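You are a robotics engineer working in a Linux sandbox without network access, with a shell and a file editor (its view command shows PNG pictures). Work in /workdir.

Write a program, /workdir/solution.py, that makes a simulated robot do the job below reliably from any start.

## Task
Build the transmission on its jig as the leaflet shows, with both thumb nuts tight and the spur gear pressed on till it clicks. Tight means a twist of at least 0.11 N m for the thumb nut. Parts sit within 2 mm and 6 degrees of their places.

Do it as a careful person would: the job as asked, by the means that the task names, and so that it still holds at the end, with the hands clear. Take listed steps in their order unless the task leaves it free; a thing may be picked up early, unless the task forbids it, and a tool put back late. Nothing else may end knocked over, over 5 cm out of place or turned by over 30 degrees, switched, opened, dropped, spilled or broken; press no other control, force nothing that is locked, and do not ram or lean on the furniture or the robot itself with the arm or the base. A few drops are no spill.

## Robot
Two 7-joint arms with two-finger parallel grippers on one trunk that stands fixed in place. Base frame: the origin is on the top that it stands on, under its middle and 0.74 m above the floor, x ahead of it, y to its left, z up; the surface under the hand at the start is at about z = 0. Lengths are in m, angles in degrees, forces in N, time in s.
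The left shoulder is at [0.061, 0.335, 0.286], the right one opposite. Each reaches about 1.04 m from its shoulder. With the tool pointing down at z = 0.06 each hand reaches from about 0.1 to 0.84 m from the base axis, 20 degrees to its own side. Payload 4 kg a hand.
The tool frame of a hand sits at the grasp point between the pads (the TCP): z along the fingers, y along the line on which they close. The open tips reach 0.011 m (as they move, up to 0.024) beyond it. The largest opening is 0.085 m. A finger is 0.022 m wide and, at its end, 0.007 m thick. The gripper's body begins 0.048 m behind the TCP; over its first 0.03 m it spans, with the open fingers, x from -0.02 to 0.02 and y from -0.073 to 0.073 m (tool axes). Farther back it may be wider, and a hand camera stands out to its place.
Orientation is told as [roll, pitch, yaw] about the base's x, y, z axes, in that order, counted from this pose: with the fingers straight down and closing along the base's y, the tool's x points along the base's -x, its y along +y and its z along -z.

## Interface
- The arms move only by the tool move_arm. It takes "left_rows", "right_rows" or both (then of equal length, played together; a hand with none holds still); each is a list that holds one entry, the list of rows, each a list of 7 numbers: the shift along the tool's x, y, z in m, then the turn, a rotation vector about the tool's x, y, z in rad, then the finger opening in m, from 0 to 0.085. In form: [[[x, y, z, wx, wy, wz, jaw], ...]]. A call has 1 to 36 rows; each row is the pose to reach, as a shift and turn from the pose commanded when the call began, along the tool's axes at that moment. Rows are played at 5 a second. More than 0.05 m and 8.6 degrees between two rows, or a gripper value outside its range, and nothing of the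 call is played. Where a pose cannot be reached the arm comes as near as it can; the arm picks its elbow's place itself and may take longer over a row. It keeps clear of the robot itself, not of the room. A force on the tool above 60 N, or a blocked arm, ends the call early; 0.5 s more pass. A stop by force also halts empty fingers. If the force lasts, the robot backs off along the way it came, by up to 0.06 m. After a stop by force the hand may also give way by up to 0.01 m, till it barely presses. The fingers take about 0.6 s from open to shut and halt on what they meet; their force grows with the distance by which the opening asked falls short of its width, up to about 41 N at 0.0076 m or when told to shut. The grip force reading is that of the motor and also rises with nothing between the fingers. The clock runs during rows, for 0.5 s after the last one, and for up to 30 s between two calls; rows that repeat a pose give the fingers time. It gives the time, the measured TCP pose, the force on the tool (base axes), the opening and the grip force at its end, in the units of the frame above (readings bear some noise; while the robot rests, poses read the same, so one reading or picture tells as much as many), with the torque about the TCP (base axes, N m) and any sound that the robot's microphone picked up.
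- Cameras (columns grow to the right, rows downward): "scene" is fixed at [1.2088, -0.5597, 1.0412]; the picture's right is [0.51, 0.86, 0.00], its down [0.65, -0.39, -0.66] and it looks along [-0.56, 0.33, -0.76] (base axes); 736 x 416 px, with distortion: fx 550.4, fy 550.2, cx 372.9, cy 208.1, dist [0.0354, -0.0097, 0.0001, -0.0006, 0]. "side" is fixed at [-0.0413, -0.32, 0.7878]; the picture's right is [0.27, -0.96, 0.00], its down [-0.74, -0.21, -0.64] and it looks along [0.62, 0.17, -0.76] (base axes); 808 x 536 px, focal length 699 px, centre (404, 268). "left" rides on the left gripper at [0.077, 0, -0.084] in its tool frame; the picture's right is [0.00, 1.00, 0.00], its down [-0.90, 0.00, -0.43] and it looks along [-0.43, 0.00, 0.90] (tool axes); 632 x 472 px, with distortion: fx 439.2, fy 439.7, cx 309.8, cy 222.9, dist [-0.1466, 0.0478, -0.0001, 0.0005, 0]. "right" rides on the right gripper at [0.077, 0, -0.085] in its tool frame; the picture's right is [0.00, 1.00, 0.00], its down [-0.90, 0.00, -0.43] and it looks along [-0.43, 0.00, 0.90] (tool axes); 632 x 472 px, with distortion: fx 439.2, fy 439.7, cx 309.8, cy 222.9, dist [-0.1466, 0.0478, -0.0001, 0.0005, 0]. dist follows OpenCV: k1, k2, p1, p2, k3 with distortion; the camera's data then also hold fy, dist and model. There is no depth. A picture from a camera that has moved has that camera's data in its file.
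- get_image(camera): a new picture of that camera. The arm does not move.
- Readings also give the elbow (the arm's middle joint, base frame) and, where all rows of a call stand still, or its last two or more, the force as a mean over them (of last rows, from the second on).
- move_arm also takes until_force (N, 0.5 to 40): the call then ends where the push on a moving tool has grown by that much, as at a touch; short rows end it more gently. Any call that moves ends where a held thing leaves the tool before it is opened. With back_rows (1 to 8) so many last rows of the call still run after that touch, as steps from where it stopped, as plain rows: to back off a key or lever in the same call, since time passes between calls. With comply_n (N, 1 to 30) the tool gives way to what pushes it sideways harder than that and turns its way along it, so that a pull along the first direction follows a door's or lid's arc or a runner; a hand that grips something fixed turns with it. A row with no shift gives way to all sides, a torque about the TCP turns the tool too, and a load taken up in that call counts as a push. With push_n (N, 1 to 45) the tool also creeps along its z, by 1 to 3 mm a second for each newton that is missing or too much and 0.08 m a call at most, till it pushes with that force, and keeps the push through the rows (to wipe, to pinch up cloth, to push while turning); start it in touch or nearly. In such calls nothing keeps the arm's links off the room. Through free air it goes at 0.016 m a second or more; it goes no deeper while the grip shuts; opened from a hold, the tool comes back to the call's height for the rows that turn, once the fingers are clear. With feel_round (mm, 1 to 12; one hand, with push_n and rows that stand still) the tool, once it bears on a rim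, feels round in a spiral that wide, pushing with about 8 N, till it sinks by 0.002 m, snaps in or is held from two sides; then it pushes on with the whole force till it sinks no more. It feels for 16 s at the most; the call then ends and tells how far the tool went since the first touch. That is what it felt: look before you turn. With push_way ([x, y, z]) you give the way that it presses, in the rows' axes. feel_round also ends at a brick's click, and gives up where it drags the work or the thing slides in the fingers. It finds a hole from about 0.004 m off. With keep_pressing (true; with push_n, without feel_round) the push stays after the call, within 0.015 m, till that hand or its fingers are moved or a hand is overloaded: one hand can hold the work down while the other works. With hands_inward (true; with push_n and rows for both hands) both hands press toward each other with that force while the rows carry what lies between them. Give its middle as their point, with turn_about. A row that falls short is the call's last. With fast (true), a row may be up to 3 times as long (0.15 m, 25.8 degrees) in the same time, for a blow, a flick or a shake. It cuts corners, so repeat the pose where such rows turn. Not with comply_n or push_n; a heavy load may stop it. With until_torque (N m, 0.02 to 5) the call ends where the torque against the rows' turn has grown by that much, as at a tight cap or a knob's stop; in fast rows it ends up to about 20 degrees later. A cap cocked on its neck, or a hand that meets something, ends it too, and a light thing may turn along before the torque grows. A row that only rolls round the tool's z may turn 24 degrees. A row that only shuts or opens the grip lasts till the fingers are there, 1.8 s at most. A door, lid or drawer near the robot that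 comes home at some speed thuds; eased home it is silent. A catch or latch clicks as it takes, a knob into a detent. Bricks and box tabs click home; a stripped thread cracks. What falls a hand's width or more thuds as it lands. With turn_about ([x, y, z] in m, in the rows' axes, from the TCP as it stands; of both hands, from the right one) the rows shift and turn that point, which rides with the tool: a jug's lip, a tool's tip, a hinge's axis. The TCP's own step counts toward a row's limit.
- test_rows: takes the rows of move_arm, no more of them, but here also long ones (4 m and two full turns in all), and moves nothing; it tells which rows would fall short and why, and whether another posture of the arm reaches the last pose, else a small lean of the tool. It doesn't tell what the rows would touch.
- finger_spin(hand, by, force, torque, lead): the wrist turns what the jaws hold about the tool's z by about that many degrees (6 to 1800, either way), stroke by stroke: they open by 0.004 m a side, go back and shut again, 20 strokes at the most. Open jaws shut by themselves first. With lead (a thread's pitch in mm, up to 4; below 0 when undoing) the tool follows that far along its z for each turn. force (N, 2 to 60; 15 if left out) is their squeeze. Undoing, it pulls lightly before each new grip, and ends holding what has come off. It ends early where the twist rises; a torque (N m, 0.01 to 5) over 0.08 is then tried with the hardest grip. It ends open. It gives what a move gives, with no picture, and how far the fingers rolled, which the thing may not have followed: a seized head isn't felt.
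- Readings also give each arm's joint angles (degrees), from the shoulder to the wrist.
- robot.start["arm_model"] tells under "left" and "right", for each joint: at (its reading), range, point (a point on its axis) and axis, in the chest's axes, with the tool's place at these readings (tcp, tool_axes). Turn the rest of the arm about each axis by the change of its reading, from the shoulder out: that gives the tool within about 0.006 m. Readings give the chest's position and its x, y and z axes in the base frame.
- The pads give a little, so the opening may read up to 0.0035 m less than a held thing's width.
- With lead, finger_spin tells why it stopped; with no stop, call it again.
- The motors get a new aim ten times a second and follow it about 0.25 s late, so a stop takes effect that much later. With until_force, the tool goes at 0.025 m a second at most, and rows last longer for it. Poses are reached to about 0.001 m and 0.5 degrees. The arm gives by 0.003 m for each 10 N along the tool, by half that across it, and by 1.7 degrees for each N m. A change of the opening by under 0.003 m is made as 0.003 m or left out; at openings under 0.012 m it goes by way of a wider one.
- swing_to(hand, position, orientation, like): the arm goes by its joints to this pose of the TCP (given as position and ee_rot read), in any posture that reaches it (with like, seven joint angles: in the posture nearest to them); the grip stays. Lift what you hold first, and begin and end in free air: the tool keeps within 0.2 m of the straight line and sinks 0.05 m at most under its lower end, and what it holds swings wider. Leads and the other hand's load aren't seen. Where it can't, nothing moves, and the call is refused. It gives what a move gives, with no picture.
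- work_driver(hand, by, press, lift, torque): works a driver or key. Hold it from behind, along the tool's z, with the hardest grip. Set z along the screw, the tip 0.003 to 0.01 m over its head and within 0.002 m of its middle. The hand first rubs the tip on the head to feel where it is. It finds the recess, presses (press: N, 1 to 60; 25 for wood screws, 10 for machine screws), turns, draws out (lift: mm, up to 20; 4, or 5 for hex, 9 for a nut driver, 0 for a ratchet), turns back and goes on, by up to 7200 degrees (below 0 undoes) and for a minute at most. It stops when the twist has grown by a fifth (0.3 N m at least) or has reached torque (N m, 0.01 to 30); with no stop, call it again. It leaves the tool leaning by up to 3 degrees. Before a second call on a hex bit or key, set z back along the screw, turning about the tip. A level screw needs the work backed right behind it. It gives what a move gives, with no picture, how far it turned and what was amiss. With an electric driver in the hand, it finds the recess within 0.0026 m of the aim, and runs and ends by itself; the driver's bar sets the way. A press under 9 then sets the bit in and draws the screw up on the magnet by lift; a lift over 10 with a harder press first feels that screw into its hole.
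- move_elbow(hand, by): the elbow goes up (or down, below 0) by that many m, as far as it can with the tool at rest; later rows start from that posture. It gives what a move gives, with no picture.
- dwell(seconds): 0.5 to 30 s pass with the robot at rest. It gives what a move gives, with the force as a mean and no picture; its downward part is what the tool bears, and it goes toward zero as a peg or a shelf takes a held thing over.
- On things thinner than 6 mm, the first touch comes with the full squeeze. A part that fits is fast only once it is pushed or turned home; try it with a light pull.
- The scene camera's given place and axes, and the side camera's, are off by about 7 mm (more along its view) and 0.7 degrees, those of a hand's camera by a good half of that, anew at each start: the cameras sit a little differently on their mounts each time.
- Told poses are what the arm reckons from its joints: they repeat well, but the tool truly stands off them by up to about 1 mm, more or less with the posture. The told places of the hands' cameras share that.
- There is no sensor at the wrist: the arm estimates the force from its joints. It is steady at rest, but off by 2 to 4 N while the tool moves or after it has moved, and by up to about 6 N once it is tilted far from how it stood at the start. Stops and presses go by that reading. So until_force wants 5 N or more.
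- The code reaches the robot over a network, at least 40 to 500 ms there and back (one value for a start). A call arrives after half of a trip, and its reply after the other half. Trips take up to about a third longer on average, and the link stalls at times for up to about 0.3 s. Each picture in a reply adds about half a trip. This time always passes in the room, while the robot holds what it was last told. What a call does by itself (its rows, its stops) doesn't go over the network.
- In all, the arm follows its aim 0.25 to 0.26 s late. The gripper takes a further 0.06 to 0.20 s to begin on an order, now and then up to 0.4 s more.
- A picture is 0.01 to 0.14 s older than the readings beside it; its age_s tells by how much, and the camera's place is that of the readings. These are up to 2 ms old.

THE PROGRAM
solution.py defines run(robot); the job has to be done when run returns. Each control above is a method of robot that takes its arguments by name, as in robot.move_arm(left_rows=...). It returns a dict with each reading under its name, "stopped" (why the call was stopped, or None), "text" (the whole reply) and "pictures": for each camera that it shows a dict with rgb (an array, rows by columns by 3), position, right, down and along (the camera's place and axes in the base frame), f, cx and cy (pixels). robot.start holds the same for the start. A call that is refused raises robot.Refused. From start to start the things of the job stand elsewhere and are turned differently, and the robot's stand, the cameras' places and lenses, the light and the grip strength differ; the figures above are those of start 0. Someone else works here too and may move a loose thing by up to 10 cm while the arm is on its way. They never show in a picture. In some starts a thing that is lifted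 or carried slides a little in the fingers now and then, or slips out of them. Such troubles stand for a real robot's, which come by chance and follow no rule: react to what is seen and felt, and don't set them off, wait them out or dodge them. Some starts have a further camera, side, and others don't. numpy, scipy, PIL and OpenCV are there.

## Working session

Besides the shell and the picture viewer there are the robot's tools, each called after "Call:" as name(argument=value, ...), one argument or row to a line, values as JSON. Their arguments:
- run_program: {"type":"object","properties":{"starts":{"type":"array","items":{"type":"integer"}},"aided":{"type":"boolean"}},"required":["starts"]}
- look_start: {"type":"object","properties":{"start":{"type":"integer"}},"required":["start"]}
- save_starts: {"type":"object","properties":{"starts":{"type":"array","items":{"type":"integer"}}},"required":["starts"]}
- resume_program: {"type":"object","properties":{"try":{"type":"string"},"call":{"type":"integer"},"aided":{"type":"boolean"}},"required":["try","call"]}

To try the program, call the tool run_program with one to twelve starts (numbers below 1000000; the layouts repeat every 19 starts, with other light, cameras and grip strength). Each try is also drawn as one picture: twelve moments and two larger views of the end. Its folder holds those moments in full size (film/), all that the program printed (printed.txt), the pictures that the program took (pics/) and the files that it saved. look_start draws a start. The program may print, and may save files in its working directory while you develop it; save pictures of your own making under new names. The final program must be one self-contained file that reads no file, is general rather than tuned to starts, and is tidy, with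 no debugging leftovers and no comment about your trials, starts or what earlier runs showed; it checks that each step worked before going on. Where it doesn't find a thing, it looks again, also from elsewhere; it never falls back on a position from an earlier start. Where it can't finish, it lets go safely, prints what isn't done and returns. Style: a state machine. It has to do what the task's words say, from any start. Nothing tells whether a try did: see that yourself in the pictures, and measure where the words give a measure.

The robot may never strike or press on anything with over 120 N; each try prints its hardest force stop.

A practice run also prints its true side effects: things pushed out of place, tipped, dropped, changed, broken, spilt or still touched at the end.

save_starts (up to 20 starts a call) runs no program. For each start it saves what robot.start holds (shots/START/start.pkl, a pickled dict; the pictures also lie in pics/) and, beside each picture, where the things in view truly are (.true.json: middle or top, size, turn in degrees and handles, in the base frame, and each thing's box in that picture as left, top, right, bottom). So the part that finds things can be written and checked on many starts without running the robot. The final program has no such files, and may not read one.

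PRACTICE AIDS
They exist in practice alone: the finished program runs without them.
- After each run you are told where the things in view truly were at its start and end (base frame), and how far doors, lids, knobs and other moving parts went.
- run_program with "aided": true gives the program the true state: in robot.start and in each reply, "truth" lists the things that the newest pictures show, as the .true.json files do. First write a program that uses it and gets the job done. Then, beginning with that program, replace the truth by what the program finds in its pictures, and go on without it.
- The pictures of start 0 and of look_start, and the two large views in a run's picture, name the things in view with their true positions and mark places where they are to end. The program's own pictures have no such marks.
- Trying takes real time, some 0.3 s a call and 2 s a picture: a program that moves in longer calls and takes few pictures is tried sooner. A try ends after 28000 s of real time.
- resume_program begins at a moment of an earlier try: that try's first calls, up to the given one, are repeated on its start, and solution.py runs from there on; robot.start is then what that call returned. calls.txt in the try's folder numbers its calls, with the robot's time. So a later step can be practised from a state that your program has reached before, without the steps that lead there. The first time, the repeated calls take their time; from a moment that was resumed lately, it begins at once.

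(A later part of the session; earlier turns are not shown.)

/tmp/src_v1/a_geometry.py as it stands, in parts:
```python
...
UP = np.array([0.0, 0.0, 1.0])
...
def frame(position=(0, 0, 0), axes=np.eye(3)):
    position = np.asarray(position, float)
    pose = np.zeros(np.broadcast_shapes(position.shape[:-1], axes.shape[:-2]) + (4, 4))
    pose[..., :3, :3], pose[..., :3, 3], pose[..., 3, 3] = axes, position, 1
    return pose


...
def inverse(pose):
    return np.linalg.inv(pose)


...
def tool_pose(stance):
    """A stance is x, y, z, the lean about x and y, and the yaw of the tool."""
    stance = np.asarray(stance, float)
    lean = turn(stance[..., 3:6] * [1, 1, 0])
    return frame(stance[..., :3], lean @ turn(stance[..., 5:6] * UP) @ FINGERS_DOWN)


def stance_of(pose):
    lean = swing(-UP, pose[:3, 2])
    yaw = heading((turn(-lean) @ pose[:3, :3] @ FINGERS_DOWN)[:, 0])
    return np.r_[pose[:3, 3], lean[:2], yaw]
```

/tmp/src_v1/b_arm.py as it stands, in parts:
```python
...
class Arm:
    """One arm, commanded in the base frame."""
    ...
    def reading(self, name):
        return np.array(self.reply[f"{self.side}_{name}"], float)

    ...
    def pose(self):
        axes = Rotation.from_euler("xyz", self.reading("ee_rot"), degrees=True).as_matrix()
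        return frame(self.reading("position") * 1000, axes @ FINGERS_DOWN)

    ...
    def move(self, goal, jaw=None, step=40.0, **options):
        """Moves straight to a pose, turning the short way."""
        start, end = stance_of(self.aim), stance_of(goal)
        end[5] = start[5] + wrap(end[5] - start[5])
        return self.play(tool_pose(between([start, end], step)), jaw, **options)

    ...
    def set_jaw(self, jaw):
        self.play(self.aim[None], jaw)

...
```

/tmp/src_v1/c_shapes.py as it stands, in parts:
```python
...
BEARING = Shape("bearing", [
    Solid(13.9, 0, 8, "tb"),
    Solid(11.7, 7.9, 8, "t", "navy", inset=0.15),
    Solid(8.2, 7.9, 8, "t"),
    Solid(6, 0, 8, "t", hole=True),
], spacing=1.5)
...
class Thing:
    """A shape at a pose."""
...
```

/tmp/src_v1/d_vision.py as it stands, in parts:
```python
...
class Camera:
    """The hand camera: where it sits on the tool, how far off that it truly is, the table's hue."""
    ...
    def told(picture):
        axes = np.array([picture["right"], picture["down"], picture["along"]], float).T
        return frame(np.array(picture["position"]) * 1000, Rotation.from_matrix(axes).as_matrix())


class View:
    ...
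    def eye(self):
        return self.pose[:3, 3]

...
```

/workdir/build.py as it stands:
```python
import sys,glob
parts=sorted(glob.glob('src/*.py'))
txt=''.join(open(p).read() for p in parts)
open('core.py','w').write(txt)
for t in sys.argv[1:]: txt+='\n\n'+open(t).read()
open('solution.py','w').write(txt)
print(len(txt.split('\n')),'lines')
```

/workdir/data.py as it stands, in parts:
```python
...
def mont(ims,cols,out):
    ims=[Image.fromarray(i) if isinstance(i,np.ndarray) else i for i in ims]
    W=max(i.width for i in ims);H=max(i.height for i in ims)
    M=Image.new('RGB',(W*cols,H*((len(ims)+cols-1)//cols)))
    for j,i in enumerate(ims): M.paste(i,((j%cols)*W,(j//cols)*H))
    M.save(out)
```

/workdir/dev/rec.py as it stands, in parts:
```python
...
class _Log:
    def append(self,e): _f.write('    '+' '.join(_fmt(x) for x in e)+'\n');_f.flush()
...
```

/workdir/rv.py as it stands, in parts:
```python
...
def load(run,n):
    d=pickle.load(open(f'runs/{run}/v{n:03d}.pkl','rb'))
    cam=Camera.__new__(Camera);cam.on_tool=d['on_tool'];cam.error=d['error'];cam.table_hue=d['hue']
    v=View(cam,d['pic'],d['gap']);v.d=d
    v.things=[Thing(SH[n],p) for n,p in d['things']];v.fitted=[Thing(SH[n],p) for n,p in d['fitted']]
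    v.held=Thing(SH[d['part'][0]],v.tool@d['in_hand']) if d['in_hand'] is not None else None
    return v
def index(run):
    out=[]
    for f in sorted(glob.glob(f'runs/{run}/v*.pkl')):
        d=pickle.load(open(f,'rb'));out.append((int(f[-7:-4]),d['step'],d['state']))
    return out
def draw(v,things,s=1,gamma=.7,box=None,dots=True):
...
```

View /workdir/v/a.png

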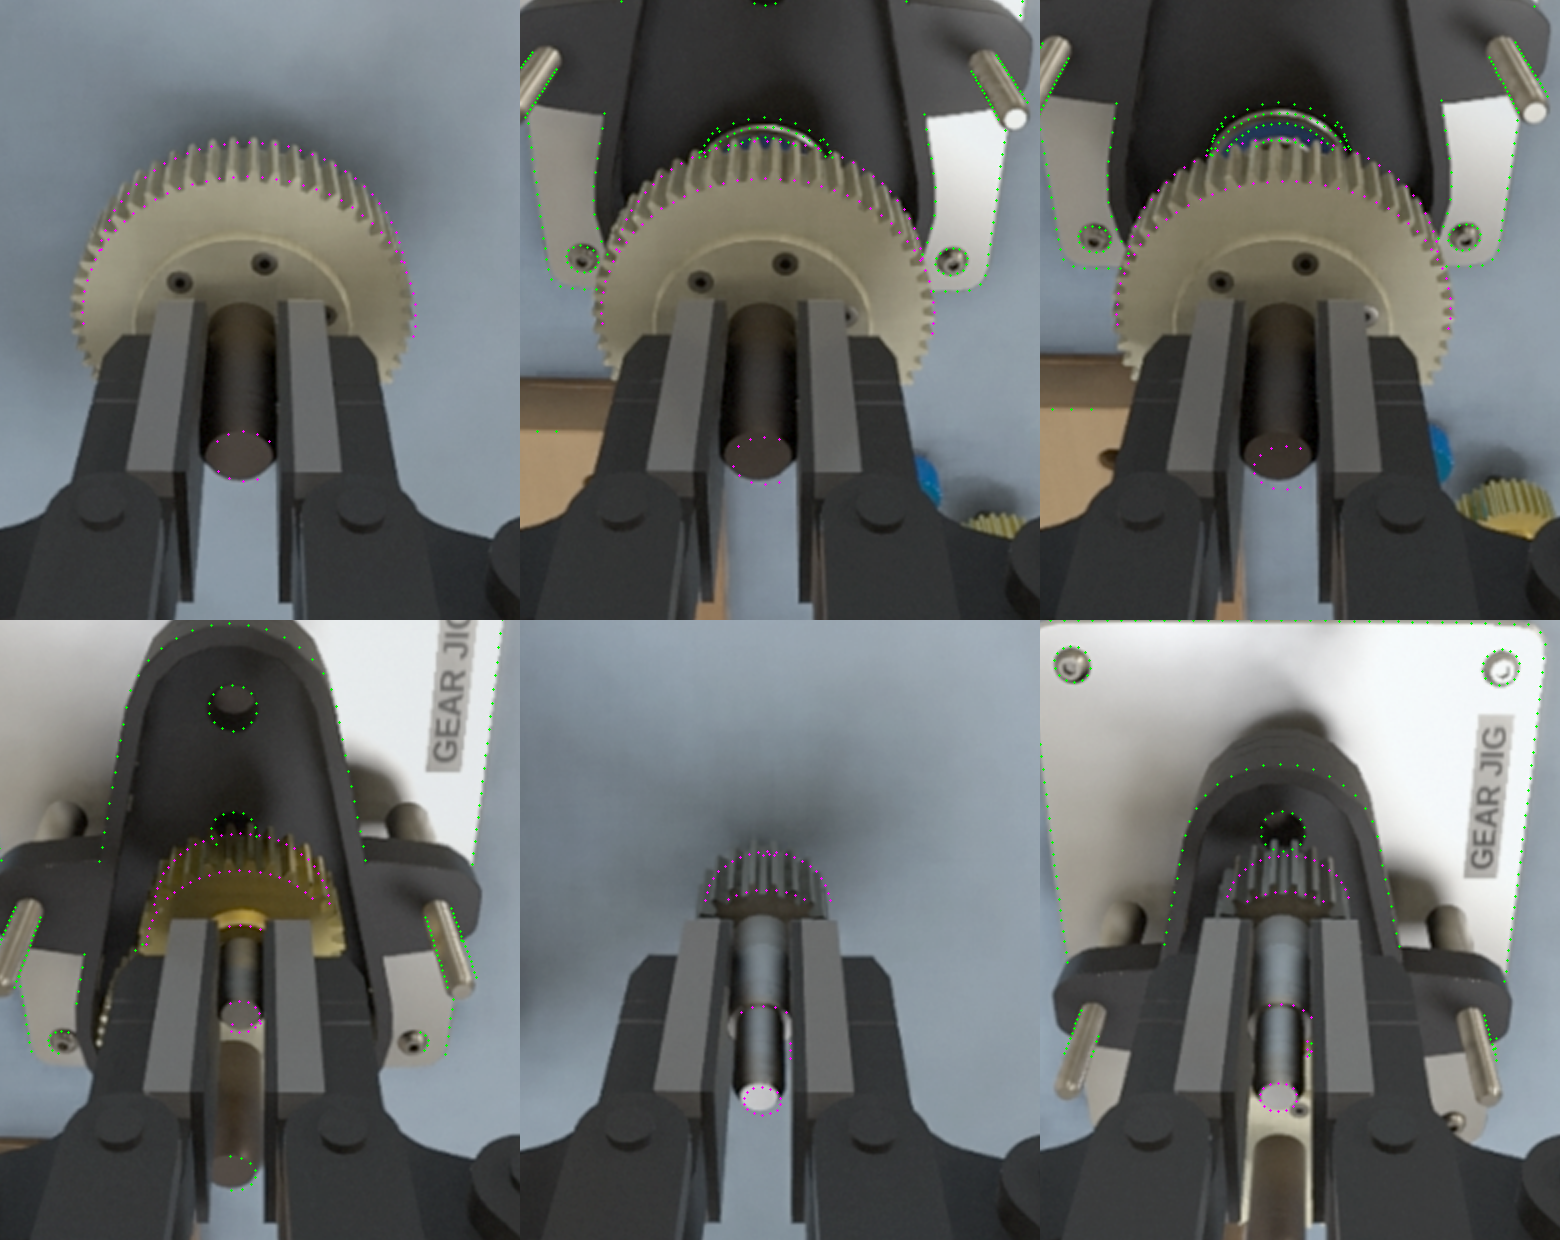

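```bash
cd /workdir && cat > tr.sh <<'E'
#!/bin/bash
# tr.sh run [from-pattern] : compact trace
grep -v "stock\|^    view\|move_elbow" runs/$1/trace.txt | sed 's/ q\[.*//; s/  */ /g; s/\[ /[/g; s/ \]/]/g' | cut -c1-${W:-170} | awk '/ down /{n++; last=$0; next} {if(n){print " ("n")" last; n=0} print}' | awk '/^\[/{printf "\n%s",$0; next}{printf " |%s",$0}'; echo
E
chmod +x tr.sh; ./tr.sh 014_start7 | sed -n '/cover: choose/,$p'; echo; ./tr.sh 014_start9 | head -24; echo; ./tr.sh 014_start0 | grep -v "choose\|bring" | sed -n '/cover: insp/,$p'
```

```text
[319 t387 c38] cover: choose | grasp [737.03 -222.22 20.13 -0.03 -0.1 170.41] 80.90 True 0.38
[321 t389 c38] cover: inspect | seen [-0.48 0.46 0.02] 0.11 0.97
[322 t389 c38] cover: pick | hold [0.85 -0.83 19.99] [-0.08 0.27 -0.23] 1.86 0.89
[327 t397 c38] cover: bring
[330 t401 c38] cover: offer | hold [0.93 -0.87 19.91] [0.03 0.13 -0.12] 0.35 0.89 | jig [-0.69 0.37 0.26] -0.19 0.90 | (10) down 55.92 [-0.64 -0.74] [4.1 3.5 1.2] | height 52.91 [3.6 2.6 -0.4]
[343 t415 c39] cover: offer | hold [1.02 -0.86 19.84] [-0.01 -0.03 -0.09] 0.18 0.90 | jig [0.02 0.02 0.19] -0.18 0.94 | (11) down 53.00 [-0.84 -0.78] [4.1 3.6 2.5] | height 49.40 [1.2 0.5 0.5]
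[358 t430 c39] cover: press | pressed 25 44.42 [-0.7 -0.1 2.7] 
[362 t438 c39] cover: check | jig [1.47 -0.37 0.05] -0.07 0.88 | check [-0.2 -0.05 -0.38] 0.74 0.89 ([0.76] [0.93])
[365 t439 c39] first thumb nut: choose | grasp [400.22 -111.64 27.82 -0. 0. 180.] 34.60 True 0.01
[367 t441 c39] first thumb nut: inspect | seen [-0.49 0.19 -0.01] 0.01 0.99
[368 t441 c39] first thumb nut: pick | hold [-3.78 5.08 26.64] [0.11 -0.29 0.] 1.60 0.31
[373 t449 c39] first thumb nut: bring
[376 t454 c39] first thumb nut: offer | hold [-3.58 5.2 26.62] [0.05 0.06 -0.] 0.24 0.39 | jig [-1.06 0.85 0.16] -0.20 0.92 | (4) down 65.52 [-1.66 -2.37] [1.3 2.4 3.3] | height 65.71 [1.3 2.5 1.1]
[383 t460 c39] first thumb nut: offer | hold [-3.27 5.27 26.61] [-0.03 0.34 -0.] 0.32 0.34 | jig [0.09 0.18 0.2] -0.27 0.95 | (3) down 66.47 [-1.1 -1.42] [1.1 1.5 3.] | height 66.38 [0.3 0.2 1.9]
[389 t466 c39] first thumb nut: offer | hold [-3.23 5.23 26.59] [0.07 0.25 -0.] 0.08 0.39 | jig [-0.34 -0.24 0.15] -0.30 0.94 | (3) down 66.54 [-1.06 -1.31] [-0.6 0.8 1.] | height 66.44 [-0.7 0.7 1.3]
[395 t472 c40] first thumb nut: offer | hold [-3.71 5.16 26.58] [0.01 0. -0.] 0.48 0.45 | jig [0.03 0.07 0.11] -0.29 0.95 | (3) down 66.23 [-0.65 -1.5] [-0.4 0.8 0.5] | height 66.23 [-0.5 0.7 0.6] | TROUBLE Trouble the part does not go into its seat
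[401 t477 c40] first thumb nut: recover
[403 t479 c40] first thumb nut: set_down | stood [-0.04 -0.37 0.13]
[409 t488 c40] first thumb nut: choose | grasp [662. 20. 28.22 0. -0. 179.9] 34.60 True 0.02
[411 t489 c40] first thumb nut: inspect | seen [0.51 0.67 0.01] 0.00 0.27 | refound [0.74 3.68 -0.01] 0.98
[412 t489 c40] first thumb nut: pick | hold [0.95 -1.07 29.26] [0.2 -1.21 0.] 1.38 0.95
[417 t496 c40] first thumb nut: bring
[420 t501 c40] first thumb nut: offer | hold [0.81 -1.12 29.39] [0.07 -0.42 0.] 0.23 0.91 | jig [0.05 -0.02 0.03] -0.25 0.96 | (5) down 60.96 [0.16 -1.11] [0.6 3.1 3.7] | height 60.96 [0.8 1.5 1.9]
[428 t509 c40] first thumb nut: screw | spun 59.10 (chest axes: [[1.0, 0.0, 0.0], [0.0, 1.0, 0.0], [0.0, 0.0, 1.0]] fingers rolled: 880.0 strokes: 6) | spun 58.10 (chest axes: [[1.0, 0.0, 0.0], [0.0, 1.0, 0.0], [0.0, 0.0, 1.0]] fingers rolled: 900.0 strokes: 6) | ! 434 finger_spin stopped: the twist at the wrist rose to the torque asked for | spun 56.60 (fingers rolled: 373.0 strokes: 5 stopped: the twist at the wrist rose to the torque asked for)
[436 t692 c40] first thumb nut: check | jig [0.48 -0.56 -0.04] -0.22 0.89 | check [-0.22 -0.01 -0.51] 0.03 0.98 ([0.88] [0.73])
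[439 t693 c40] second thumb nut: choose | grasp [467.5 14.86 28.16 0. 0.01 180.] 34.60 True 0.01
[441 t695 c40] second thumb nut: inspect | seen [-0.68 1.29 -0.01] 0.01 0.98
[442 t695 c41] second thumb nut: pick | hold [0.54 -1.02 28.08] [0.08 -0.29 0.] 0.49 1.00
[447 t702 c41] second thumb nut: bring
[450 t708 c41] second thumb nut: offer | hold [0.44 -1.08 28.18] [-0.65 -0.93 -0.] 0.37 0.98 | jig [-0.82 0.01 -0.49] -0.13 0.93 | (5) down 61.60 [-0.83 -1.97] [-0.3 4.1 5.5] | height 61.51 [-0.5 3.7 1.2]
[458 t716 c41] second thumb nut: screw | spun 59.63 (chest axes: [[1.0, 0.0, 0.0], [0.0, 1.0, 0.0], [0.0, 0.0, 1.0]] fingers rolled: 890.0 strokes: 6) | spun 58.23 (chest axes: [[1.0, 0.0, 0.0], [0.0, 1.0, 0.0], [0.0, 0.0, 1.0]] fingers rolled: 900.0 strokes: 6) | ! 464 finger_spin stopped: the twist at the wrist rose to the torque asked for | spun 57.73 (fingers rolled: 373.0 strokes: 5 stopped: the twist at the wrist rose to the torque asked for)
[466 t900 c41] second thumb nut: check | jig [0.8 -0.53 -0.3] 0.01 0.93 | check [-0.44 0.28 -0.31] 0.68 0.96 ([0.87] [0.7])
[469 t901 c41] upper bearing: choose | grasp [684.91 -55.93 26.84 0. -0.01 -180.] 43.50 True 0.01
[471 t904 c41] upper bearing: inspect | seen [-0.48 0.63 -0.02] 0.02 0.93
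[472 t904 c41] upper bearing: pick | hold [0.95 -0.91 27.62] [-0.05 -0.68 0.] 1.46 0.99
[477 t911 c41] upper bearing: bring
[480 t917 c41] upper bearing: offer | hold [0.88 -0.9 27.64] [-0. -0.21 0.] 0.10 0.99 | jig [0.21 0.43 -0.06] -0.04 0.95 | (11) down 59.82 [-0.47 -1.47] [-1.9 4.8 19.6] | height 59.72 [-1.2 1.3 0.9]
[495 t932 c42] upper bearing: press | pressed 25 58.43 [-0.6 0.4 1.7] 
[499 t939 c42] upper bearing: check | jig [-0.01 -0.32 0.04] -0.05 0.96 | check [0.35 0.55 -0.04] 0.18 0.98 ([0.94] [0.72])
[502 t940 c42] spur gear: choose | grasp [501.26 -209.66 31.28 0.02 0. 180.] 33.70 True 0.01
[504 t943 c42] spur gear: inspect | seen [-0.96 0.46 -0.13] 0.05 0.98
[505 t943 c42] spur gear: pick | hold [-2.42 0.7 30.46] [0.12 1.39 -0.] 2.47 0.42
[510 t950 c42] spur gear: bring
[513 t954 c42] spur gear: offer | hold [-2.1 -0.9 30.56] [-0.49 -0.97 0.] 1.83 0.88 | jig [-0.55 0.53 0.03] -0.08 0.95 | (16) down 72.05 [-1.26 -0.79] [0.3 1.5 30.2] | ! 531 move_arm heard: snap | (1) down 71.35 [-1.21 -0.45] [0.9 2.2 31.4] | height 71.35 [0.9 2.2 31.4]
[533 t973 c42] spur gear: press | pressed 25 72.70 [-0.4 1.4 0.7] snap
[537 t981 c42] spur gear: check | jig [0.75 -0.71 -0.14] -0.03 0.91 | check [0.14 0.04 -0.63] 0.57 0.97 ([0.81] [0.85])
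[540 t982 c42] spur gear: finish


[0 t0 c0] lower bearing: prepare
[1 t0 c0] lower bearing: survey | calibrated [0.89 1.44 -1.29 0.02 -0.07 -0.17 514.78 -70.39 -0.08] 5 0.85
[28 t38 c20] lower bearing: choose | grasp [579. -189.11 27.18 0. 0. 75.] 43.50 True 0.47
[30 t55 c20] lower bearing: inspect | seen [0.76 -0.33 -0.03] 0.00 0.98
[31 t55 c20] lower bearing: pick | hold [-0.06 0.5 27.13] [-0.26 -0.01 -0.] 0.17 0.50
[36 t64 c20] lower bearing: bring | ! 38 move_arm heard: thud | stopped in row 5 (right hand): the held thing left the tool; the commanded pose is now the measured one | TROUBLE Trouble stopped on the way: stopped in row 5 (right hand): the held thing left the tool; the commanded pose is now the measured one
[38 t66 c20] lower bearing: recover
[40 t68 c20] lower bearing: set_down | TROUBLE Trouble not in the fingers, which read 0.0 mm
[42 t70 c20] lower bearing: recover
[45 t75 c20] lower bearing: search
[73 t109 c44] lower bearing: choose | grasp [296.92 89.41 27. -0. -0. 105.] 43.50 True 1.08
[75 t136 c44] lower bearing: inspect | seen [-0.38 0.22 -0.] 0.01 0.54 | refound [-2.43 1.6 -0.] 0.95
[76 t136 c44] lower bearing: pick | hold [-0.22 0.42 27.31] [0.24 2.31 -0.] 0.63 0.54
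[81 t145 c44] lower bearing: bring | TROUBLE Trouble no way to the seat
[81 t145 c44] lower bearing: recover
[83 t148 c44] lower bearing: set_down | stood [0.23 0.39 -0.28]
[89 t157 c44] lower bearing: choose | grasp [349.96 -123.9 27. 0. -0. 104.89] 43.50 True 0.10
[91 t159 c44] lower bearing: inspect | seen [-0.39 -0.09 -0.01] 0.00 0.55
[92 t159 c45] lower bearing: pick | hold [0.47 0.45 27.74] [0.47 1.91 -0.] 0.55 0.55
[97 t168 c45] lower bearing: bring | TROUBLE Trouble no way to the seat
[97 t168 c45] lower bearing: recover
[99 t171 c45] lower bearing: set_down | stood [0.29 -0.19 0.06]
[105 t180 c45] lower bearing: choose | grasp [349.96 -123.9 27. 0. -0. 104.89] 43.50 True 0.08

[355 t514 c41] cover: inspect | seen [0.26 -0.19 0.] 0.03 0.97
[356 t514 c41] cover: pick | hold [4.02 2.64 22.] [0.65 0.53 -0.49] 1.59 0.29
[364 t530 c41] cover: offer | hold [4.58 2.25 22.06] [1.22 0.51 -0.52] 1.46 0.39 | jig [-0.55 0.04 0.13] -0.08 0.71 | (7) down 68.48 [-0.96 -0.24] [-0.3 -2.2 3.7] | height 68.49 [0. -1.8 0.2]
[374 t543 c42] cover: offer | hold [4.53 1.16 21.86] [2.24 -0.65 -0.04] 2.26 0.47 | jig [-0.17 -0.03 0.04] -0.06 0.81 | (11) down 53.28 [0.16 -0.19] [-1.4 -1.9 3.3] | height 53.37 [-0.4 -1.3 -1.2]
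[388 t560 c42] cover: offer | hold [4.62 0.58 22.94] [1.05 2.46 0.5] 2.74 0.28 | jig [-0.2 -0.03 0.03] -0.06 0.56 | (11) down 53.08 [-0.14 -0.27] [-1.5 -0.6 3.4] | height 52.97 [-0.2 -0.7 2.1]
[402 t578 c42] cover: offer | hold [4.33 0.33 23.64] [0.48 1.52 -0.07] 1.73 0.30 | jig [0.09 0.26 -0.02] -0.15 0.53 | (11) down 52.82 [0.44 -0.3] [-3.7 -1.2 2.8] | height 52.73 [-0.8 -1. -1.5] | TROUBLE Trouble the part does not go into its seat
[416 t596 c42] cover: recover
[418 t598 c42] cover: set_down | stood [0.58 -0.67 5.02]
[426 t610 c42] cover: inspect | seen [1.3 -1.58 0.01] 0.01 0.70
[427 t610 c42] cover: pick | hold [1.42 -0.74 21.14] [-0.01 0.28 2.02] 3.66 0.88
[435 t624 c42] cover: offer | hold [1.43 -0.77 21.16] [-0.02 0.04 0.17] 0.23 0.91 | jig [0.1 -0.42 -0.03] 0.02 0.78 | (21) down 42.94 [-0.93 -0.86] [11.7 9. 13.8] | height 42.94 [11.7 9. 13.8]
[459 t653 c43] cover: check | jig [0.31 0.14 -0.02] -0.03 0.84 | check [0.31 -0.74 -0.42] 0.64 0.90 ([0.73] [0.98])
[464 t660 c43] first thumb nut: inspect | seen [-0.37 0.36 -0.02] 0.02 1.00
[465 t660 c43] first thumb nut: pick | hold [0.26 -0.91 28.35] [0.19 -2.01 0.] 1.49 0.94
[473 t674 c43] first thumb nut: offer | hold [-0.12 -0.89 28.53] [0.12 -1.11 0.] 0.49 0.92 | jig [-0.48 0.45 0.06] -0.10 0.87 | (5) down 62.21 [-0.92 -0.94] [3.9 0.2 2.5] | height 62.11 [2.9 -1.4 0.5]
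[481 t683 c43] first thumb nut: screw | spun 60.99 (chest axes: [[1.0, 0.0, 0.0], [0.0, 1.0, 0.0], [0.0, 0.0, 1.0]] fingers rolled: 880.0 strokes: 6) | spun 58.89 (chest axes: [[1.0, 0.0, 0.0], [0.0, 1.0, 0.0], [0.0, 0.0, 1.0]] fingers rolled: 900.0 strokes: 6) | ! 487 finger_spin stopped: the twist at the wrist rose to the torque asked for | spun 57.59 (fingers rolled: 373.0 strokes: 5 stopped: the twist at the wrist rose to the torque asked for)
[489 t869 c43] first thumb nut: check | jig [0.49 -0.08 0.03] -0.15 0.94 | check [-0.18 -0.07 -0.35] 0.66 0.98 ([0.88] [0.68])
[494 t874 c44] second thumb nut: inspect | seen [-0.2 -0.61 -0.04] 0.01 0.98
[495 t874 c44] second thumb nut: pick | hold [2.21 -0.69 28.33] [0.04 1.95 0.] 1.81 0.85
[503 t887 c44] second thumb nut: offer | hold [2.15 -0.96 28.47] [0.06 0.24 0.] 0.33 0.92 | jig [-0.07 -0.39 -0.28] -0.07 0.83 | (5) down 62.45 [-0.85 -1.57] [2.7 1.2 2.3] | height 62.45 [2.3 -0.1 -2.1]
[511 t896 c44] second thumb nut: screw | spun 61.34 (chest axes: [[1.0, 0.0, 0.0], [0.0, 1.0, 0.0], [0.0, 0.0, 1.0]] fingers rolled: 890.0 strokes: 6) | spun 59.94 (chest axes: [[1.0, 0.0, 0.0], [0.0, 1.0, 0.0], [0.0, 0.0, 1.0]] fingers rolled: 900.0 strokes: 6) | ! 517 finger_spin stopped: the twist at the wrist rose to the torque asked for | spun 59.44 (fingers rolled: 373.0 strokes: 5 stopped: the twist at the wrist rose to the torque asked for)
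[519 t1081 c44] second thumb nut: check | jig [0.13 -0.09 0.01] -0.01 0.91 | check [-0.3 0.05 -0.36] 0.76 0.95 ([0.89] [0.68])
[524 t1088 c44] upper bearing: inspect | seen [-0.72 0.32 0.] 0.01 0.94
[525 t1088 c44] upper bearing: pick | hold [2.48 -0.79 27.62] [-0.1 -0.4 0.] 1.29 0.99
[533 t1102 c44] upper bearing: offer | hold [2.49 -0.76 27.68] [0.08 -0.27 0.] 0.13 1.00 | jig [-0.22 -0.03 -0.06] -0.02 0.94 | (4) down 75.76 [-0.41 -0.35] [-0.9 -1.1 2.9] | height 75.67 [-0.8 -1.4 -0.4]
[541 t1112 c44] upper bearing: press | pressed 25 71.82 [0.7 -2. -0.7]  | pressed 40 60.82 [1.2 -0.7 0.2]  | pressed 40 57.92 [-0.3 -2.5 -0.7] 
[549 t1131 c45] upper bearing: check | jig [0.09 0.08 0.14] -0.01 0.97 | check [0.32 -0.42 0.15] 0.63 1.00 ([0.94] [0.73])
[554 t1136 c45] spur gear: inspect | seen [-0.58 -0.03 -0.05] 0.02 0.98
[555 t1136 c45] spur gear: pick | hold [0.52 -0.64 32.95] [-0.03 0.81 0.] 1.71 0.97
[560 t1145 c45] spur gear: set_down | stood [0.06 0.16 0.1]
[568 t1158 c45] spur gear: inspect | seen [-1.56 -1.15 -0.09] 0.03 0.99
[569 t1158 c45] spur gear: pick | hold [9.15 -0.68 31.28] [0.27 0.52 0.] 2.30 0.94
[577 t1171 c45] spur gear: offer | hold [9.49 -0.71 31.18] [-0.14 -1.01 0.] 0.72 0.81 | jig [-0.12 -0.09 0.01] -0.06 0.91 | (4) down 84.72 [-1.19 -0.65] [-0.9 -1.9 8.4] | height 84.36 [0.3 -2. 0.2]
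[584 t1180 c45] spur gear: offer | hold [9.51 -0.7 31.11] [0.03 -0.08 0.] 0.11 0.85 | jig [-0.04 0.08 0.07] -0.03 0.92 | (4) down 84.80 [-1.4 -0.69] [-0.4 -3. 8.4] | height 83.50 [-1.4 -2.9 0.1]
[591 t1189 c45] spur gear: offer | hold [9.6 -0.7 31.01] [-0. -0.02 -0.] 0.14 0.81 | jig [0.14 -0.07 0.05] -0.05 0.94 | (3) down 84.47 [-0.1 0.38] [-1. -2.6 -0.6] | height 84.51 [-1.2 -2.5 -0.3]
[597 t1196 c46] spur gear: offer | hold [9.6 -0.73 30.86] [-0.02 -0.44 -0.] 0.36 0.81 | jig [0.19 0.06 0.05] -0.00 0.88 | (16) down 72.18 [-1.91 -0.96] [0.1 -0.5 30.1] | ! 615 move_arm heard: snap | (1) down 70.98 [-1.81 -0.51] [1.4 0.5 29.8] | height 70.98 [1.4 0.5 29.8]
[617 t1220 c46] spur gear: press | pressed 25 71.84 [1.7 -1.8 -0.6] snap
[621 t1228 c46] spur gear: check | jig [-0.04 -0.02 -0.02] 0.04 0.93 | check [0.74 -0.09 -0.13] 0.38 0.96 ([0.81] [0.88])
[624 t1230 c46] spur gear: finish
```

```bash
cd /workdir && python3 - <<'E'
from rv import *
ims=[]
v=load('014_start7',52);ims.append(draw(v,v.things,1))
v=load('014_start7',53);ims.append(draw(v,[v.held]+v.things,1));print(v.d['in_hand'][:3,3],v.tool[:3,3],v.d['part'][1][:3,3])
I=index('014_start0');n=[i for i,a,b in I if a=='cover' and b=='pick'][0]
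v=load('014_start0',n);ims.append(draw(v,[v.held]+v.things,1));print(v.d['in_hand'][:3,3],v.tool[:3,3],v.d['part'][1][:3,3])
I=index('014_start9')
for n in [i for i,a,b in I if b in('pick','inspect')][1:4]:
    v=load('014_start9',n);ims.append(draw(v,[v.held or Thing(BEARING,v.d['part'][1])],2,box=(160,120,476,356),dots=n%2))
data.mont(ims,3,'v/a.png')
E
grep -A3 "^\[36[578] " runs/014_start7/trace.txt | cut -c1-150; sed -n 367,374p runs/014_start7/calls.txt | cut -c1-250
```

```text
[-3.46  3.53 26.65] [ 401.62 -109.22   26.34] [ 399.73 -111.45   -0.41]
[ 3.63  3.44 21.64] [ 698.4  -218.19   21.78] [ 694.9  -220.02   -0.12]
[365 t439 c39] first thumb nut: choose q[ 29.  37.  -1.  84.   0.  58. -30.]
    grasp [ 400.22 -111.64   27.82   -0.      0.    180.  ] 34.60 True 0.01
[367 t441 c39] first thumb nut: inspect q[ 32.  31.  -1. 112.   1.  36. -33.]
    view 52
    seen [-0.49  0.19 -0.01] 0.01 0.99
[368 t441 c39] first thumb nut: pick q[ 32.  31.  -1. 112.   1.  36. -33.]
    view 53
    hold [-3.78  5.08 26.64] [ 0.11 -0.29  0.  ] 1.60 0.31
[373 t449 c39] first thumb nut: bring q[ 32.  30.  -1. 112.   0.  38. -33.]
367 441.3 s move_arm
368 441.4 s get_image
369 442.4 s move_arm
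370 445.4 s move_arm
371 446.6 s move_arm
372 446.8 s get_image
373 448.6 s move_arm
374 448.8 s test_rows
```

View /workdir/v/a.png

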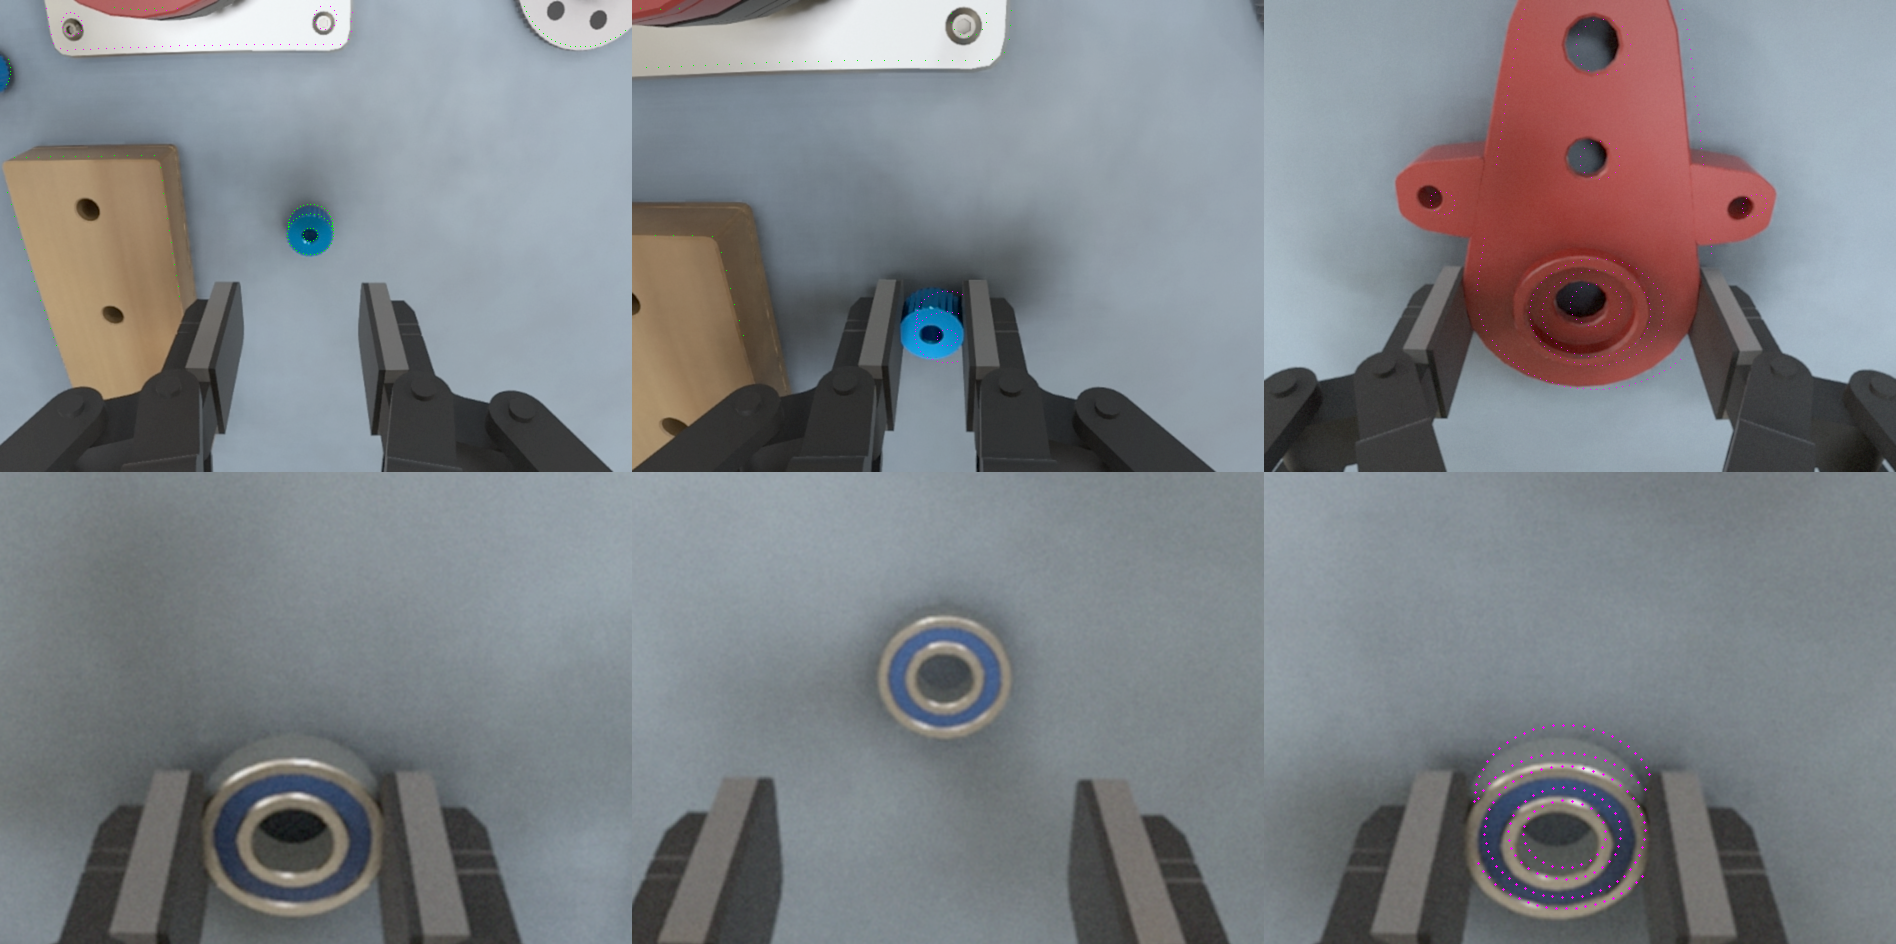

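```bash
cd /workdir && cat > dev/t_settle.py <<'E'
def run(robot):
    np.set_printoptions(suppress=True,precision=2,linewidth=170)
    A=Arm(robot,'right')
    def say(t): print(t,round(A.reply['time_s'],1),(A.pose-A.aim)[:3,3],Rotation.from_matrix(A.pose[:3,:3]@A.aim[:3,:3].T).as_rotvec(degrees=True),A.force,round(A.gap,1),A.reading('joint angles'))
    def wait(n=2):
        for _ in range(n): A.reply=robot.dwell(seconds=0.5);say('   wait')
    G=tool_pose([399.73,-111.45,27.8,0,0,180])
    for k in range(2):
        A.move(frame(60*UP)@G,34.6);say('off')
        A.move(G,step=10,until_force=7);say('down')
        if k: wait()
        A.set_jaw(0);say('shut');wait(3)
        A.set_jaw(34.6);say('open');wait(1)
E
python3 build.py dev/t_settle.py
```

```text
1354 lines
```

Call:
resume_program(
  try="014_start7",
  call=367,
)

```text
start 7: the program ran to its end; ended at 465 s after 18 calls; force stops 0; side effects: none; picture: runs/015_start7/film.png
truly, at the start (base frame, m): differential gear middle [0.307, -0.197, 0.029], turned 105.0 degrees; idler gear middle [0.379, -0.138, 0.02], turned -45.0 degrees; top shaft middle [0.303, -0.108, 0.03], turned 2.0 degrees; large ball bearing middle [0.628, -0.18, 0.004], turned -125.0 degrees; large ball bearing middle [0.685, -0.054, 0.004], turned -60.0 degrees; gear cover middle [0.762, -0.224, 0.01], turned -10.0 degrees; thumb nut middle [0.467, 0.017, 0.007], turned -97.0 degrees; thumb nut middle [0.4, -0.111, 0.007], turned -163.0 degrees; spur gear middle [0.501, -0.208, 0.008], turned 23.0 degrees; gear block middle [0.35, -0.025, 0.011], turned 0.0 degrees; leaflet middle [0.59, 0.192, 0.133], turned -2.0 degrees
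truly, at the end (base frame, m): differential gear middle [0.514, -0.07, 0.05], turned 102.0 degrees; idler gear middle [0.555, -0.07, 0.046], turned -44.0 degrees; top shaft middle [0.58, -0.07, 0.056], turned -1.0 degrees; large ball bearing middle [0.514, -0.07, 0.033], turned -17.0 degrees; large ball bearing middle [0.685, -0.054, 0.004], turned -60.0 degrees; gear cover middle [0.54, -0.07, 0.054], turned 0.0 degrees; thumb nut middle [0.467, 0.017, 0.007], turned -97.0 degrees; thumb nut middle [0.401, -0.112, 0.007], turned -164.0 degrees; spur gear middle [0.501, -0.208, 0.008], turned 23.0 degrees; gear block middle [0.35, -0.025, 0.011], turned 0.0 degrees; leaflet middle [0.59, 0.192, 0.133], turned -2.0 degrees
off 442.1 [-0.73 -0.15 -0.7 ] [ 0.2 -0.2  0. ] [ 0.   0.2 -0.4] 35.2 [ 31.8  30.5  -1.1 112.6   0.8  36.7 -33.4]
down 445.1 [-0.63 -0.35 -0.1 ] [ 0.2 -0.1  0. ] [0.7 0.6 0.2] 35.2 [ 32.   38.1  -0.8 114.9   0.9  26.9 -33.4]
shut 446.2 [-0.73 -0.45  0.1 ] [-0.2  0.2  0. ] [0.6 0.7 0.7] 18.5 [ 32.2  38.2  -0.6 114.4   1.   27.7 -33.5]
   wait 447.3 [-0.73 -0.45  0.1 ] [-0.2  0.2  0. ] [0.5 0.6 0.8] 18.5 [ 32.2  38.2  -0.6 114.4   1.   27.7 -33.5]
   wait 448.5 [-0.73 -0.45  0.1 ] [-0.2  0.2  0. ] [0.5 0.6 0.8] 18.5 [ 32.2  38.2  -0.6 114.4   1.   27.7 -33.5]
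   wait 449.6 [-0.73 -0.45  0.1 ] [-0.2  0.2  0. ] [0.6 0.6 0.8] 18.5 [ 32.2  38.2  -0.6 114.4   1.   27.7 -33.5]
open 450.6 [-0.73 -0.45  0.1 ] [-0.2  0.2  0. ] [0.7 0.8 0.2] 34.3 [ 32.2  38.2  -0.6 114.4   1.   27.7 -33.5]
   wait 451.8 [-0.73 -0.45  0.1 ] [-0.2  0.2  0. ] [0.7 0.9 0.1] 34.3 [ 32.2  38.2  -0.6 114.4   1.   27.7 -33.5]
off 452.8 [-0.13  0.15  0.6 ] [-0.2  0.1  0. ] [-0.5  0.2  0.8] 34.3 [ 32.1  30.6  -0.8 112.    0.8  37.5 -33.4]
down 455.8 [-0.93 -0.65 -0.8 ] [-0.3  0.3  0. ] [0.7 0.7 0.2] 34.3 [ 32.3  38.3  -0.5 114.4   0.9  27.7 -33.4]
   wait 456.9 [-0.63 -0.45 -0.3 ] [-0.2  0.2  0. ] [0.7 0.7 0.2] 34.3 [ 32.3  38.2  -0.5 114.4   0.9  27.6 -33.4]
   wait 458.1 [-0.73 -0.45 -0.4 ] [-0.2  0.2  0. ] [0.7 0.7 0.2] 34.3 [ 32.3  38.3  -0.5 114.4   0.9  27.6 -33.4]
shut 459.3 [-0.73 -0.55 -0.4 ] [-0.2  0.2  0. ] [0.7 0.7 0.2] 18.5 [ 32.3  38.3  -0.5 114.4   0.9  27.6 -33.4]
   wait 460.4 [-0.73 -0.55 -0.4 ] [-0.2  0.2  0. ] [0.8 0.8 0.2] 18.5 [ 32.3  38.3  -0.5 114.4   0.9  27.6 -33.4]
   wait 461.6 [-0.73 -0.55 -0.4 ] [-0.2  0.2  0. ] [0.8 0.7 0.2] 18.5 [ 32.3  38.3  -0.5 114.4   0.9  27.6 -33.4]
   wait 462.7 [-0.73 -0.55 -0.4 ] [-0.2  0.2  0. ] [0.8 0.7 0.1] 18.5 [ 32.3  38.3  -0.5 114.4   0.9  27.6 -33.4]
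open 463.7 [-0.13  0.15 -0.2 ] [ 0.1 -0.1  0. ] [0.5 0.9 0.2] 34.3 [ 32.1  38.1  -0.7 114.7   0.8  26.9 -33.3]
   wait 464.9 [-0.13  0.15 -0.2 ] [ 0.1 -0.1  0. ] [0.5 0.9 0.2] 34.3 [ 32.1  38.1  -0.7 114.7   0.8  26.9 -33.3]
```

```bash
cd /workdir && python3 - <<'E'
from rv import *
for r in ('014_start7','014_start0'):
  print(r,' '.join(f"{n}{b[:1]}{stance_of(load(r,n).tool)[3:5].round(1)}" for n,a,b in index(r) if b in('pick','inspect','check') and n>20))
E
grep -B1 -A24 "^\[141 " runs/014_start7/trace.txt | grep down | cut -c1-80 | head -12
```

```text
014_start7 23i[-0.3 -0.3] 24p[-0.3 -0.2] 26c[-0.4 -0. ] 27i[-0.3 -0.1] 28p[-0.4  0. ] 33i[-0.2  0. ] 34p[-0.3  0. ] 36c[0.1 0. ] 37i[-0.2 -0.2] 38p[-0.2 -0.1] 43i[ 0.  -0.1] 44p[ 0.  -0.1] 46c[ 0.2 -0.2] 47i[-0.  -0.1] 48p[-0.1 -0.2] 51c[ 0.4 -0.5] 52i[ 0.4 -0.5] 53p[ 0.4 -0.5] 58i[0.1 0.2] 59p[-0.3  0.1] 61c[-0.2 -0.2] 62i[-0.3 -0.2] 63p[-0.2 -0.2] 65c[-0.2  0. ] 66i[-0.1  0.1] 67p[-0.1 -0. ] 69c[ 0.3 -1. ] 70i[ 0.3 -1. ] 71p[ 0.3 -1. ] 73c[ 0.4 -1.1]
014_start0 21i[-0.2  0.1] 31i[0.1 0.2] 32p[0.1 0.2] 37i[0.2 0.3] 38p[0.2 0.3] 43i[0.1 0.3] 44i[-4.6 15. ] 45p[-5.7 21.3] 46i[-0.1  0. ] 47p[-0.2 -0. ] 49c[ 0.7 -1.1] 50i[ 0.6 -1. ] 51p[ 0.6 -1. ] 56i[-0.2 -0.3] 57p[-0.2 -0.2] 59c[ 0.2 -0.9] 60i[ 0.2 -1. ] 61p[ 0.3 -0.9] 66i[-0.3 -0.1] 67p[-0.3 -0.1] 69c[-0.3  0.1] 70i[-0.2 -0.1] 71p[-0.2 -0.1] 73c[-0.  -0.1] 74i[ 0.1 -0.1] 75p[ 0.1 -0.1] 77c[-0.  -0.2] 78i[-0.1 -0. ] 79p[-0.1 -0. ] 81c[ 0.1 -0.2] 82i[ -0. -10.] 83p[ -0. -10.] 84i[ 0.1 -0. ] 85p[ 0.1 -0. ] 90c[-0.1  0.2]
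    down 42.19 [0.   0.27] [ 0.2  0.5 -0.1]
    down 37.99 [0.2  0.37] [0.9 1.2 0.3]
    down 34.39 [-0.3  -0.03] [1.1 1.2 0.9]
    down 31.29 [-0.51 -0.31] [3.8 1.2 1.6]
    down 27.39 [-0.81 -0.41] [4.  1.4 1.1]
    down 23.90 [-0.92 -0.32] [4.5 2.3 2. ]
    down 21.00 [-0.72 -0.32] [4.3 2.2 3.6]
    down 21.00 [-0.73 -0.32] [4.  2.4 6.9]
    down 21.00 [-0.73 -0.32] [3.6 2.2 8.8]
    down 21.01 [-0.74 -0.32] [ 4.2  1.8 11.7]
    down 21.01 [-0.74 -0.32] [ 3.8  1.6 13.5]
    down 21.02 [-0.74 -0.42] [ 3.6  1.8 16.5]
```

```bash
cd /workdir && python3 - <<'E'
from rv import *
for r,ns in (('014_start7',(48,53,63,71)),('014_start0',(51,61,79))):
  for n in ns:
    v=load(r,n);print(n,stance_of(v.d['part'][1]@inverse(v.d['in_hand'])),stance_of(v.tool),v.d['part'][1][:3,3],stance_of(load(r,n-1).tool)[:3])
E
```

```text
48 [ 736.3  -221.     19.7     0.06   -0.21  170.  ] [ 734.81 -221.96   19.84   -0.08   -0.16  169.91] [ 736.61 -221.63   -0.17] [ 735.78 -222.65   79.27]
53 [ 403.  -108.2   26.3    0.6   -0.4 -180. ] [ 401.62 -109.22   26.34    0.44   -0.46  179.99] [ 399.73 -111.45   -0.41] [ 400.76 -110.28   86.13]
63 [466.4  15.6  27.9  -0.1  -0.1 179.9] [464.83  14.69  27.71  -0.23  -0.19 179.85] [466.81  16.15  -0.07] [465.4   13.12  87.94]
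71 [ 503.1  -206.5    30.4     0.41   -1.   -179.5 ] [ 501.53 -207.66   30.42    0.28   -1.   -179.56] [ 500.3  -209.19   -0.09] [ 501.42 -208.9    89.73]
51 [ 460.9  -183.4    52.6     0.6    -1.1   179.81] [ 459.18 -184.67   52.57    0.62   -1.04  179.7 ] [ 454.86 -183.94   -0.06] [ 459.29 -184.24  112.47]
61 [ 699.3 -218.5   21.6    0.2   -0.9   62. ] [ 698.4  -218.19   21.78    0.26   -0.95   61.9 ] [ 694.9  -220.02   -0.12] [ 697.41 -218.57   81.66]
79 [500.   31.1  27.7  -0.1  -0.1 180. ] [498.71  29.76  27.61  -0.11  -0.04 179.92] [501.35  31.54   0.17] [500.3   29.11  87.71]
```

```bash
cd /workdir && python3 - <<'E'
from rv import *
for r in ('014_start7','014_start0','014_start9'): print(load(r,10).camera.on_tool[:3,3])
for s in (7,0,9):
    log,T=data.load(s)
    o=[]
    for l in log[:9]:
        class R: start=l['reply']
        o.append((inverse(Arm(R,'right').pose)@Camera.told(l['pic']))[:3,3])
    print(s,np.array(o).T)
st=pickle.load(open('shots/7/start.pkl','rb'));print(st['pictures']['right']['position'],st['right_position'],st['right_ee_rot'],st['pictures']['right'].get('age_s'))
E
```

```text
[ 77.75  -0.37 -84.24]
[ 77.55  -0.69 -84.24]
[ 75.95  -0.63 -84.33]
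7 [[ 77.45  77.89  77.59  77.74  77.66  77.67  76.49  76.51  77.3 ]
 [ -0.04  -0.87  -0.87  -0.45  -0.75  -0.65  -0.47   0.6    0.72]
 [-83.89 -83.76 -84.36 -84.06 -84.44 -84.21 -84.78 -84.3  -84.32]]
0 [[ 77.31  78.19  77.8   77.11  78.09  76.97  76.07  76.26  77.8 ]
 [ -1.05  -0.76  -0.72  -1.11  -0.6   -0.6   -0.75   0.91   0.97]
 [-83.86 -83.73 -84.03 -83.21 -84.01 -84.38 -84.15 -84.33 -83.92]]
9 [[ 75.54  76.69  76.69  76.26  76.88  75.86  76.12  78.    76.26]
 [ -0.9   -0.53  -0.19  -0.45  -0.27  -0.15   0.91  -0.14  -1.01]
 [-84.9  -83.53 -83.97 -84.07 -83.53 -84.1  -84.03 -83.83 -84.62]]
[ 0.3  -0.26  0.44] [0.3821, -0.2578, 0.3542] [0.0, -0.1, -0.2] 0.021
```

```bash
cd /workdir && python3 - <<'E'
from rv import *
for s in (7,0,9,1,4,12):
    log,T=data.load(s)
    A=[];b=[];rot=[];tr=[];tr2=[]
    for l in log:
        class R: start=l['reply']
        P=Arm(R,'right').pose;C=Camera.told(l['pic'])
        A.append(np.c_[P[:3,:3],np.eye(3)]);b.append(C[:3,3]-P[:3,3]);rot.append(Rotation.from_matrix(P[:3,:3].T@C[:3,:3]));tr.append((P-l['aim'])[:3,3])
    A=np.vstack(A);b=np.hstack(b);x=np.linalg.lstsq(A,b,rcond=None)[0];res=(A@x-b).reshape(-1,3)
    m=Rotation.concatenate(rot);e=(m*m.mean().inv()).as_rotvec(degrees=True)
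    print(s,x,'res',res.std(0),'rot',e.std(0),'track',np.mean(tr,0),np.std(tr,0))
    if s==7: print(res.T);print(np.array(tr).T);print([l['pic'].get('age_s') for l in log]);print(log[3]['pic']['position'].tolist() if hasattr(log[3]['pic']['position'],'tolist') else log[3]['pic']['position'],log[3]['pic']['right'])
E
```

```text
7 [ 76.96  -0.01 -84.42  -0.65  -0.56  -0.2 ] res [0.25 0.26 0.26] rot [0.07 0.08 0.05] track [-0.98  0.2  -0.09] [0.48 0.5  0.78]
[[-0.01  0.28 -0.02  0.11  0.01  0.04 -0.11 -0.09  0.13 -0.02  0.2   0.42 -0.66 -0.15 -0.01  0.37 -0.07 -0.42]
 [-0.53  0.3   0.3  -0.12  0.18  0.08 -0.12 -0.04 -0.34  0.02 -0.2  -0.13 -0.3   0.27  0.18  0.05 -0.13  0.53]
 [ 0.12  0.45 -0.15  0.22  0.04  0.06 -0.47 -0.12 -0.17  0.39  0.02  0.22  0.02  0.25 -0.51 -0.31  0.12 -0.18]]
[[-1.2  -0.1   0.   -0.5  -1.2  -0.82 -0.9  -0.85 -1.3  -1.3  -0.8  -0.3  -1.3  -1.8  -1.1  -1.2  -1.2  -1.69]
 [-0.9   0.    0.4   0.5   1.3  -0.2  -0.36  0.74  0.16 -0.3  -0.3   0.2   0.1   0.6   0.1   0.7   0.7   0.25]
 [ 0.8   1.4  -0.9  -0.9  -0.4   0.25 -0.25 -0.45 -0.35  1.2   0.7  -0.1   0.6   0.2   0.   -1.2  -1.1  -1.1 ]]
[0.041, 0.035, 0.03, 0.033, 0.027, 0.021, 0.02, 0.039, 0.048, 0.023, 0.017, 0.043, 0.048, 0.023, 0.027, 0.04, 0.02, 0.022]
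[0.5754, -0.0798, 0.3368] [-0.  1. -0.]
0 [ 76.9   -0.03 -84.33  -0.78  -0.75  -0.37] res [0.36 0.22 0.32] rot [0.07 0.13 0.08] track [-0.04  0.14  0.02] [0.48 0.46 0.34]
9 [ 76.89  -0.18 -85.61   0.79  -0.17  -1.58] res [0.43 0.37 0.31] rot [0.06 0.12 0.08] track [ 0.05 -0.04  0.05] [0.41 0.45 0.32]
1 [ 76.96  -0.07 -85.08   1.03  -0.2   -1.04] res [0.35 0.25 0.35] rot [0.07 0.11 0.04] track [ 0.03  0.18 -0.27] [0.35 0.49 0.48]
4 [ 76.76   0.17 -84.87  -0.21   0.67  -0.43] res [0.33 0.33 0.38] rot [0.1  0.12 0.08] track [ 0.04  0.03 -0.14] [0.44 0.47 0.44]
12 [ 76.75   0.13 -85.33  -0.52  -0.39  -1.09] res [0.26 0.21 0.26] rot [0.06 0.09 0.06] track [-0.01  0.15  0.17] [0.46 0.4  0.36]
```

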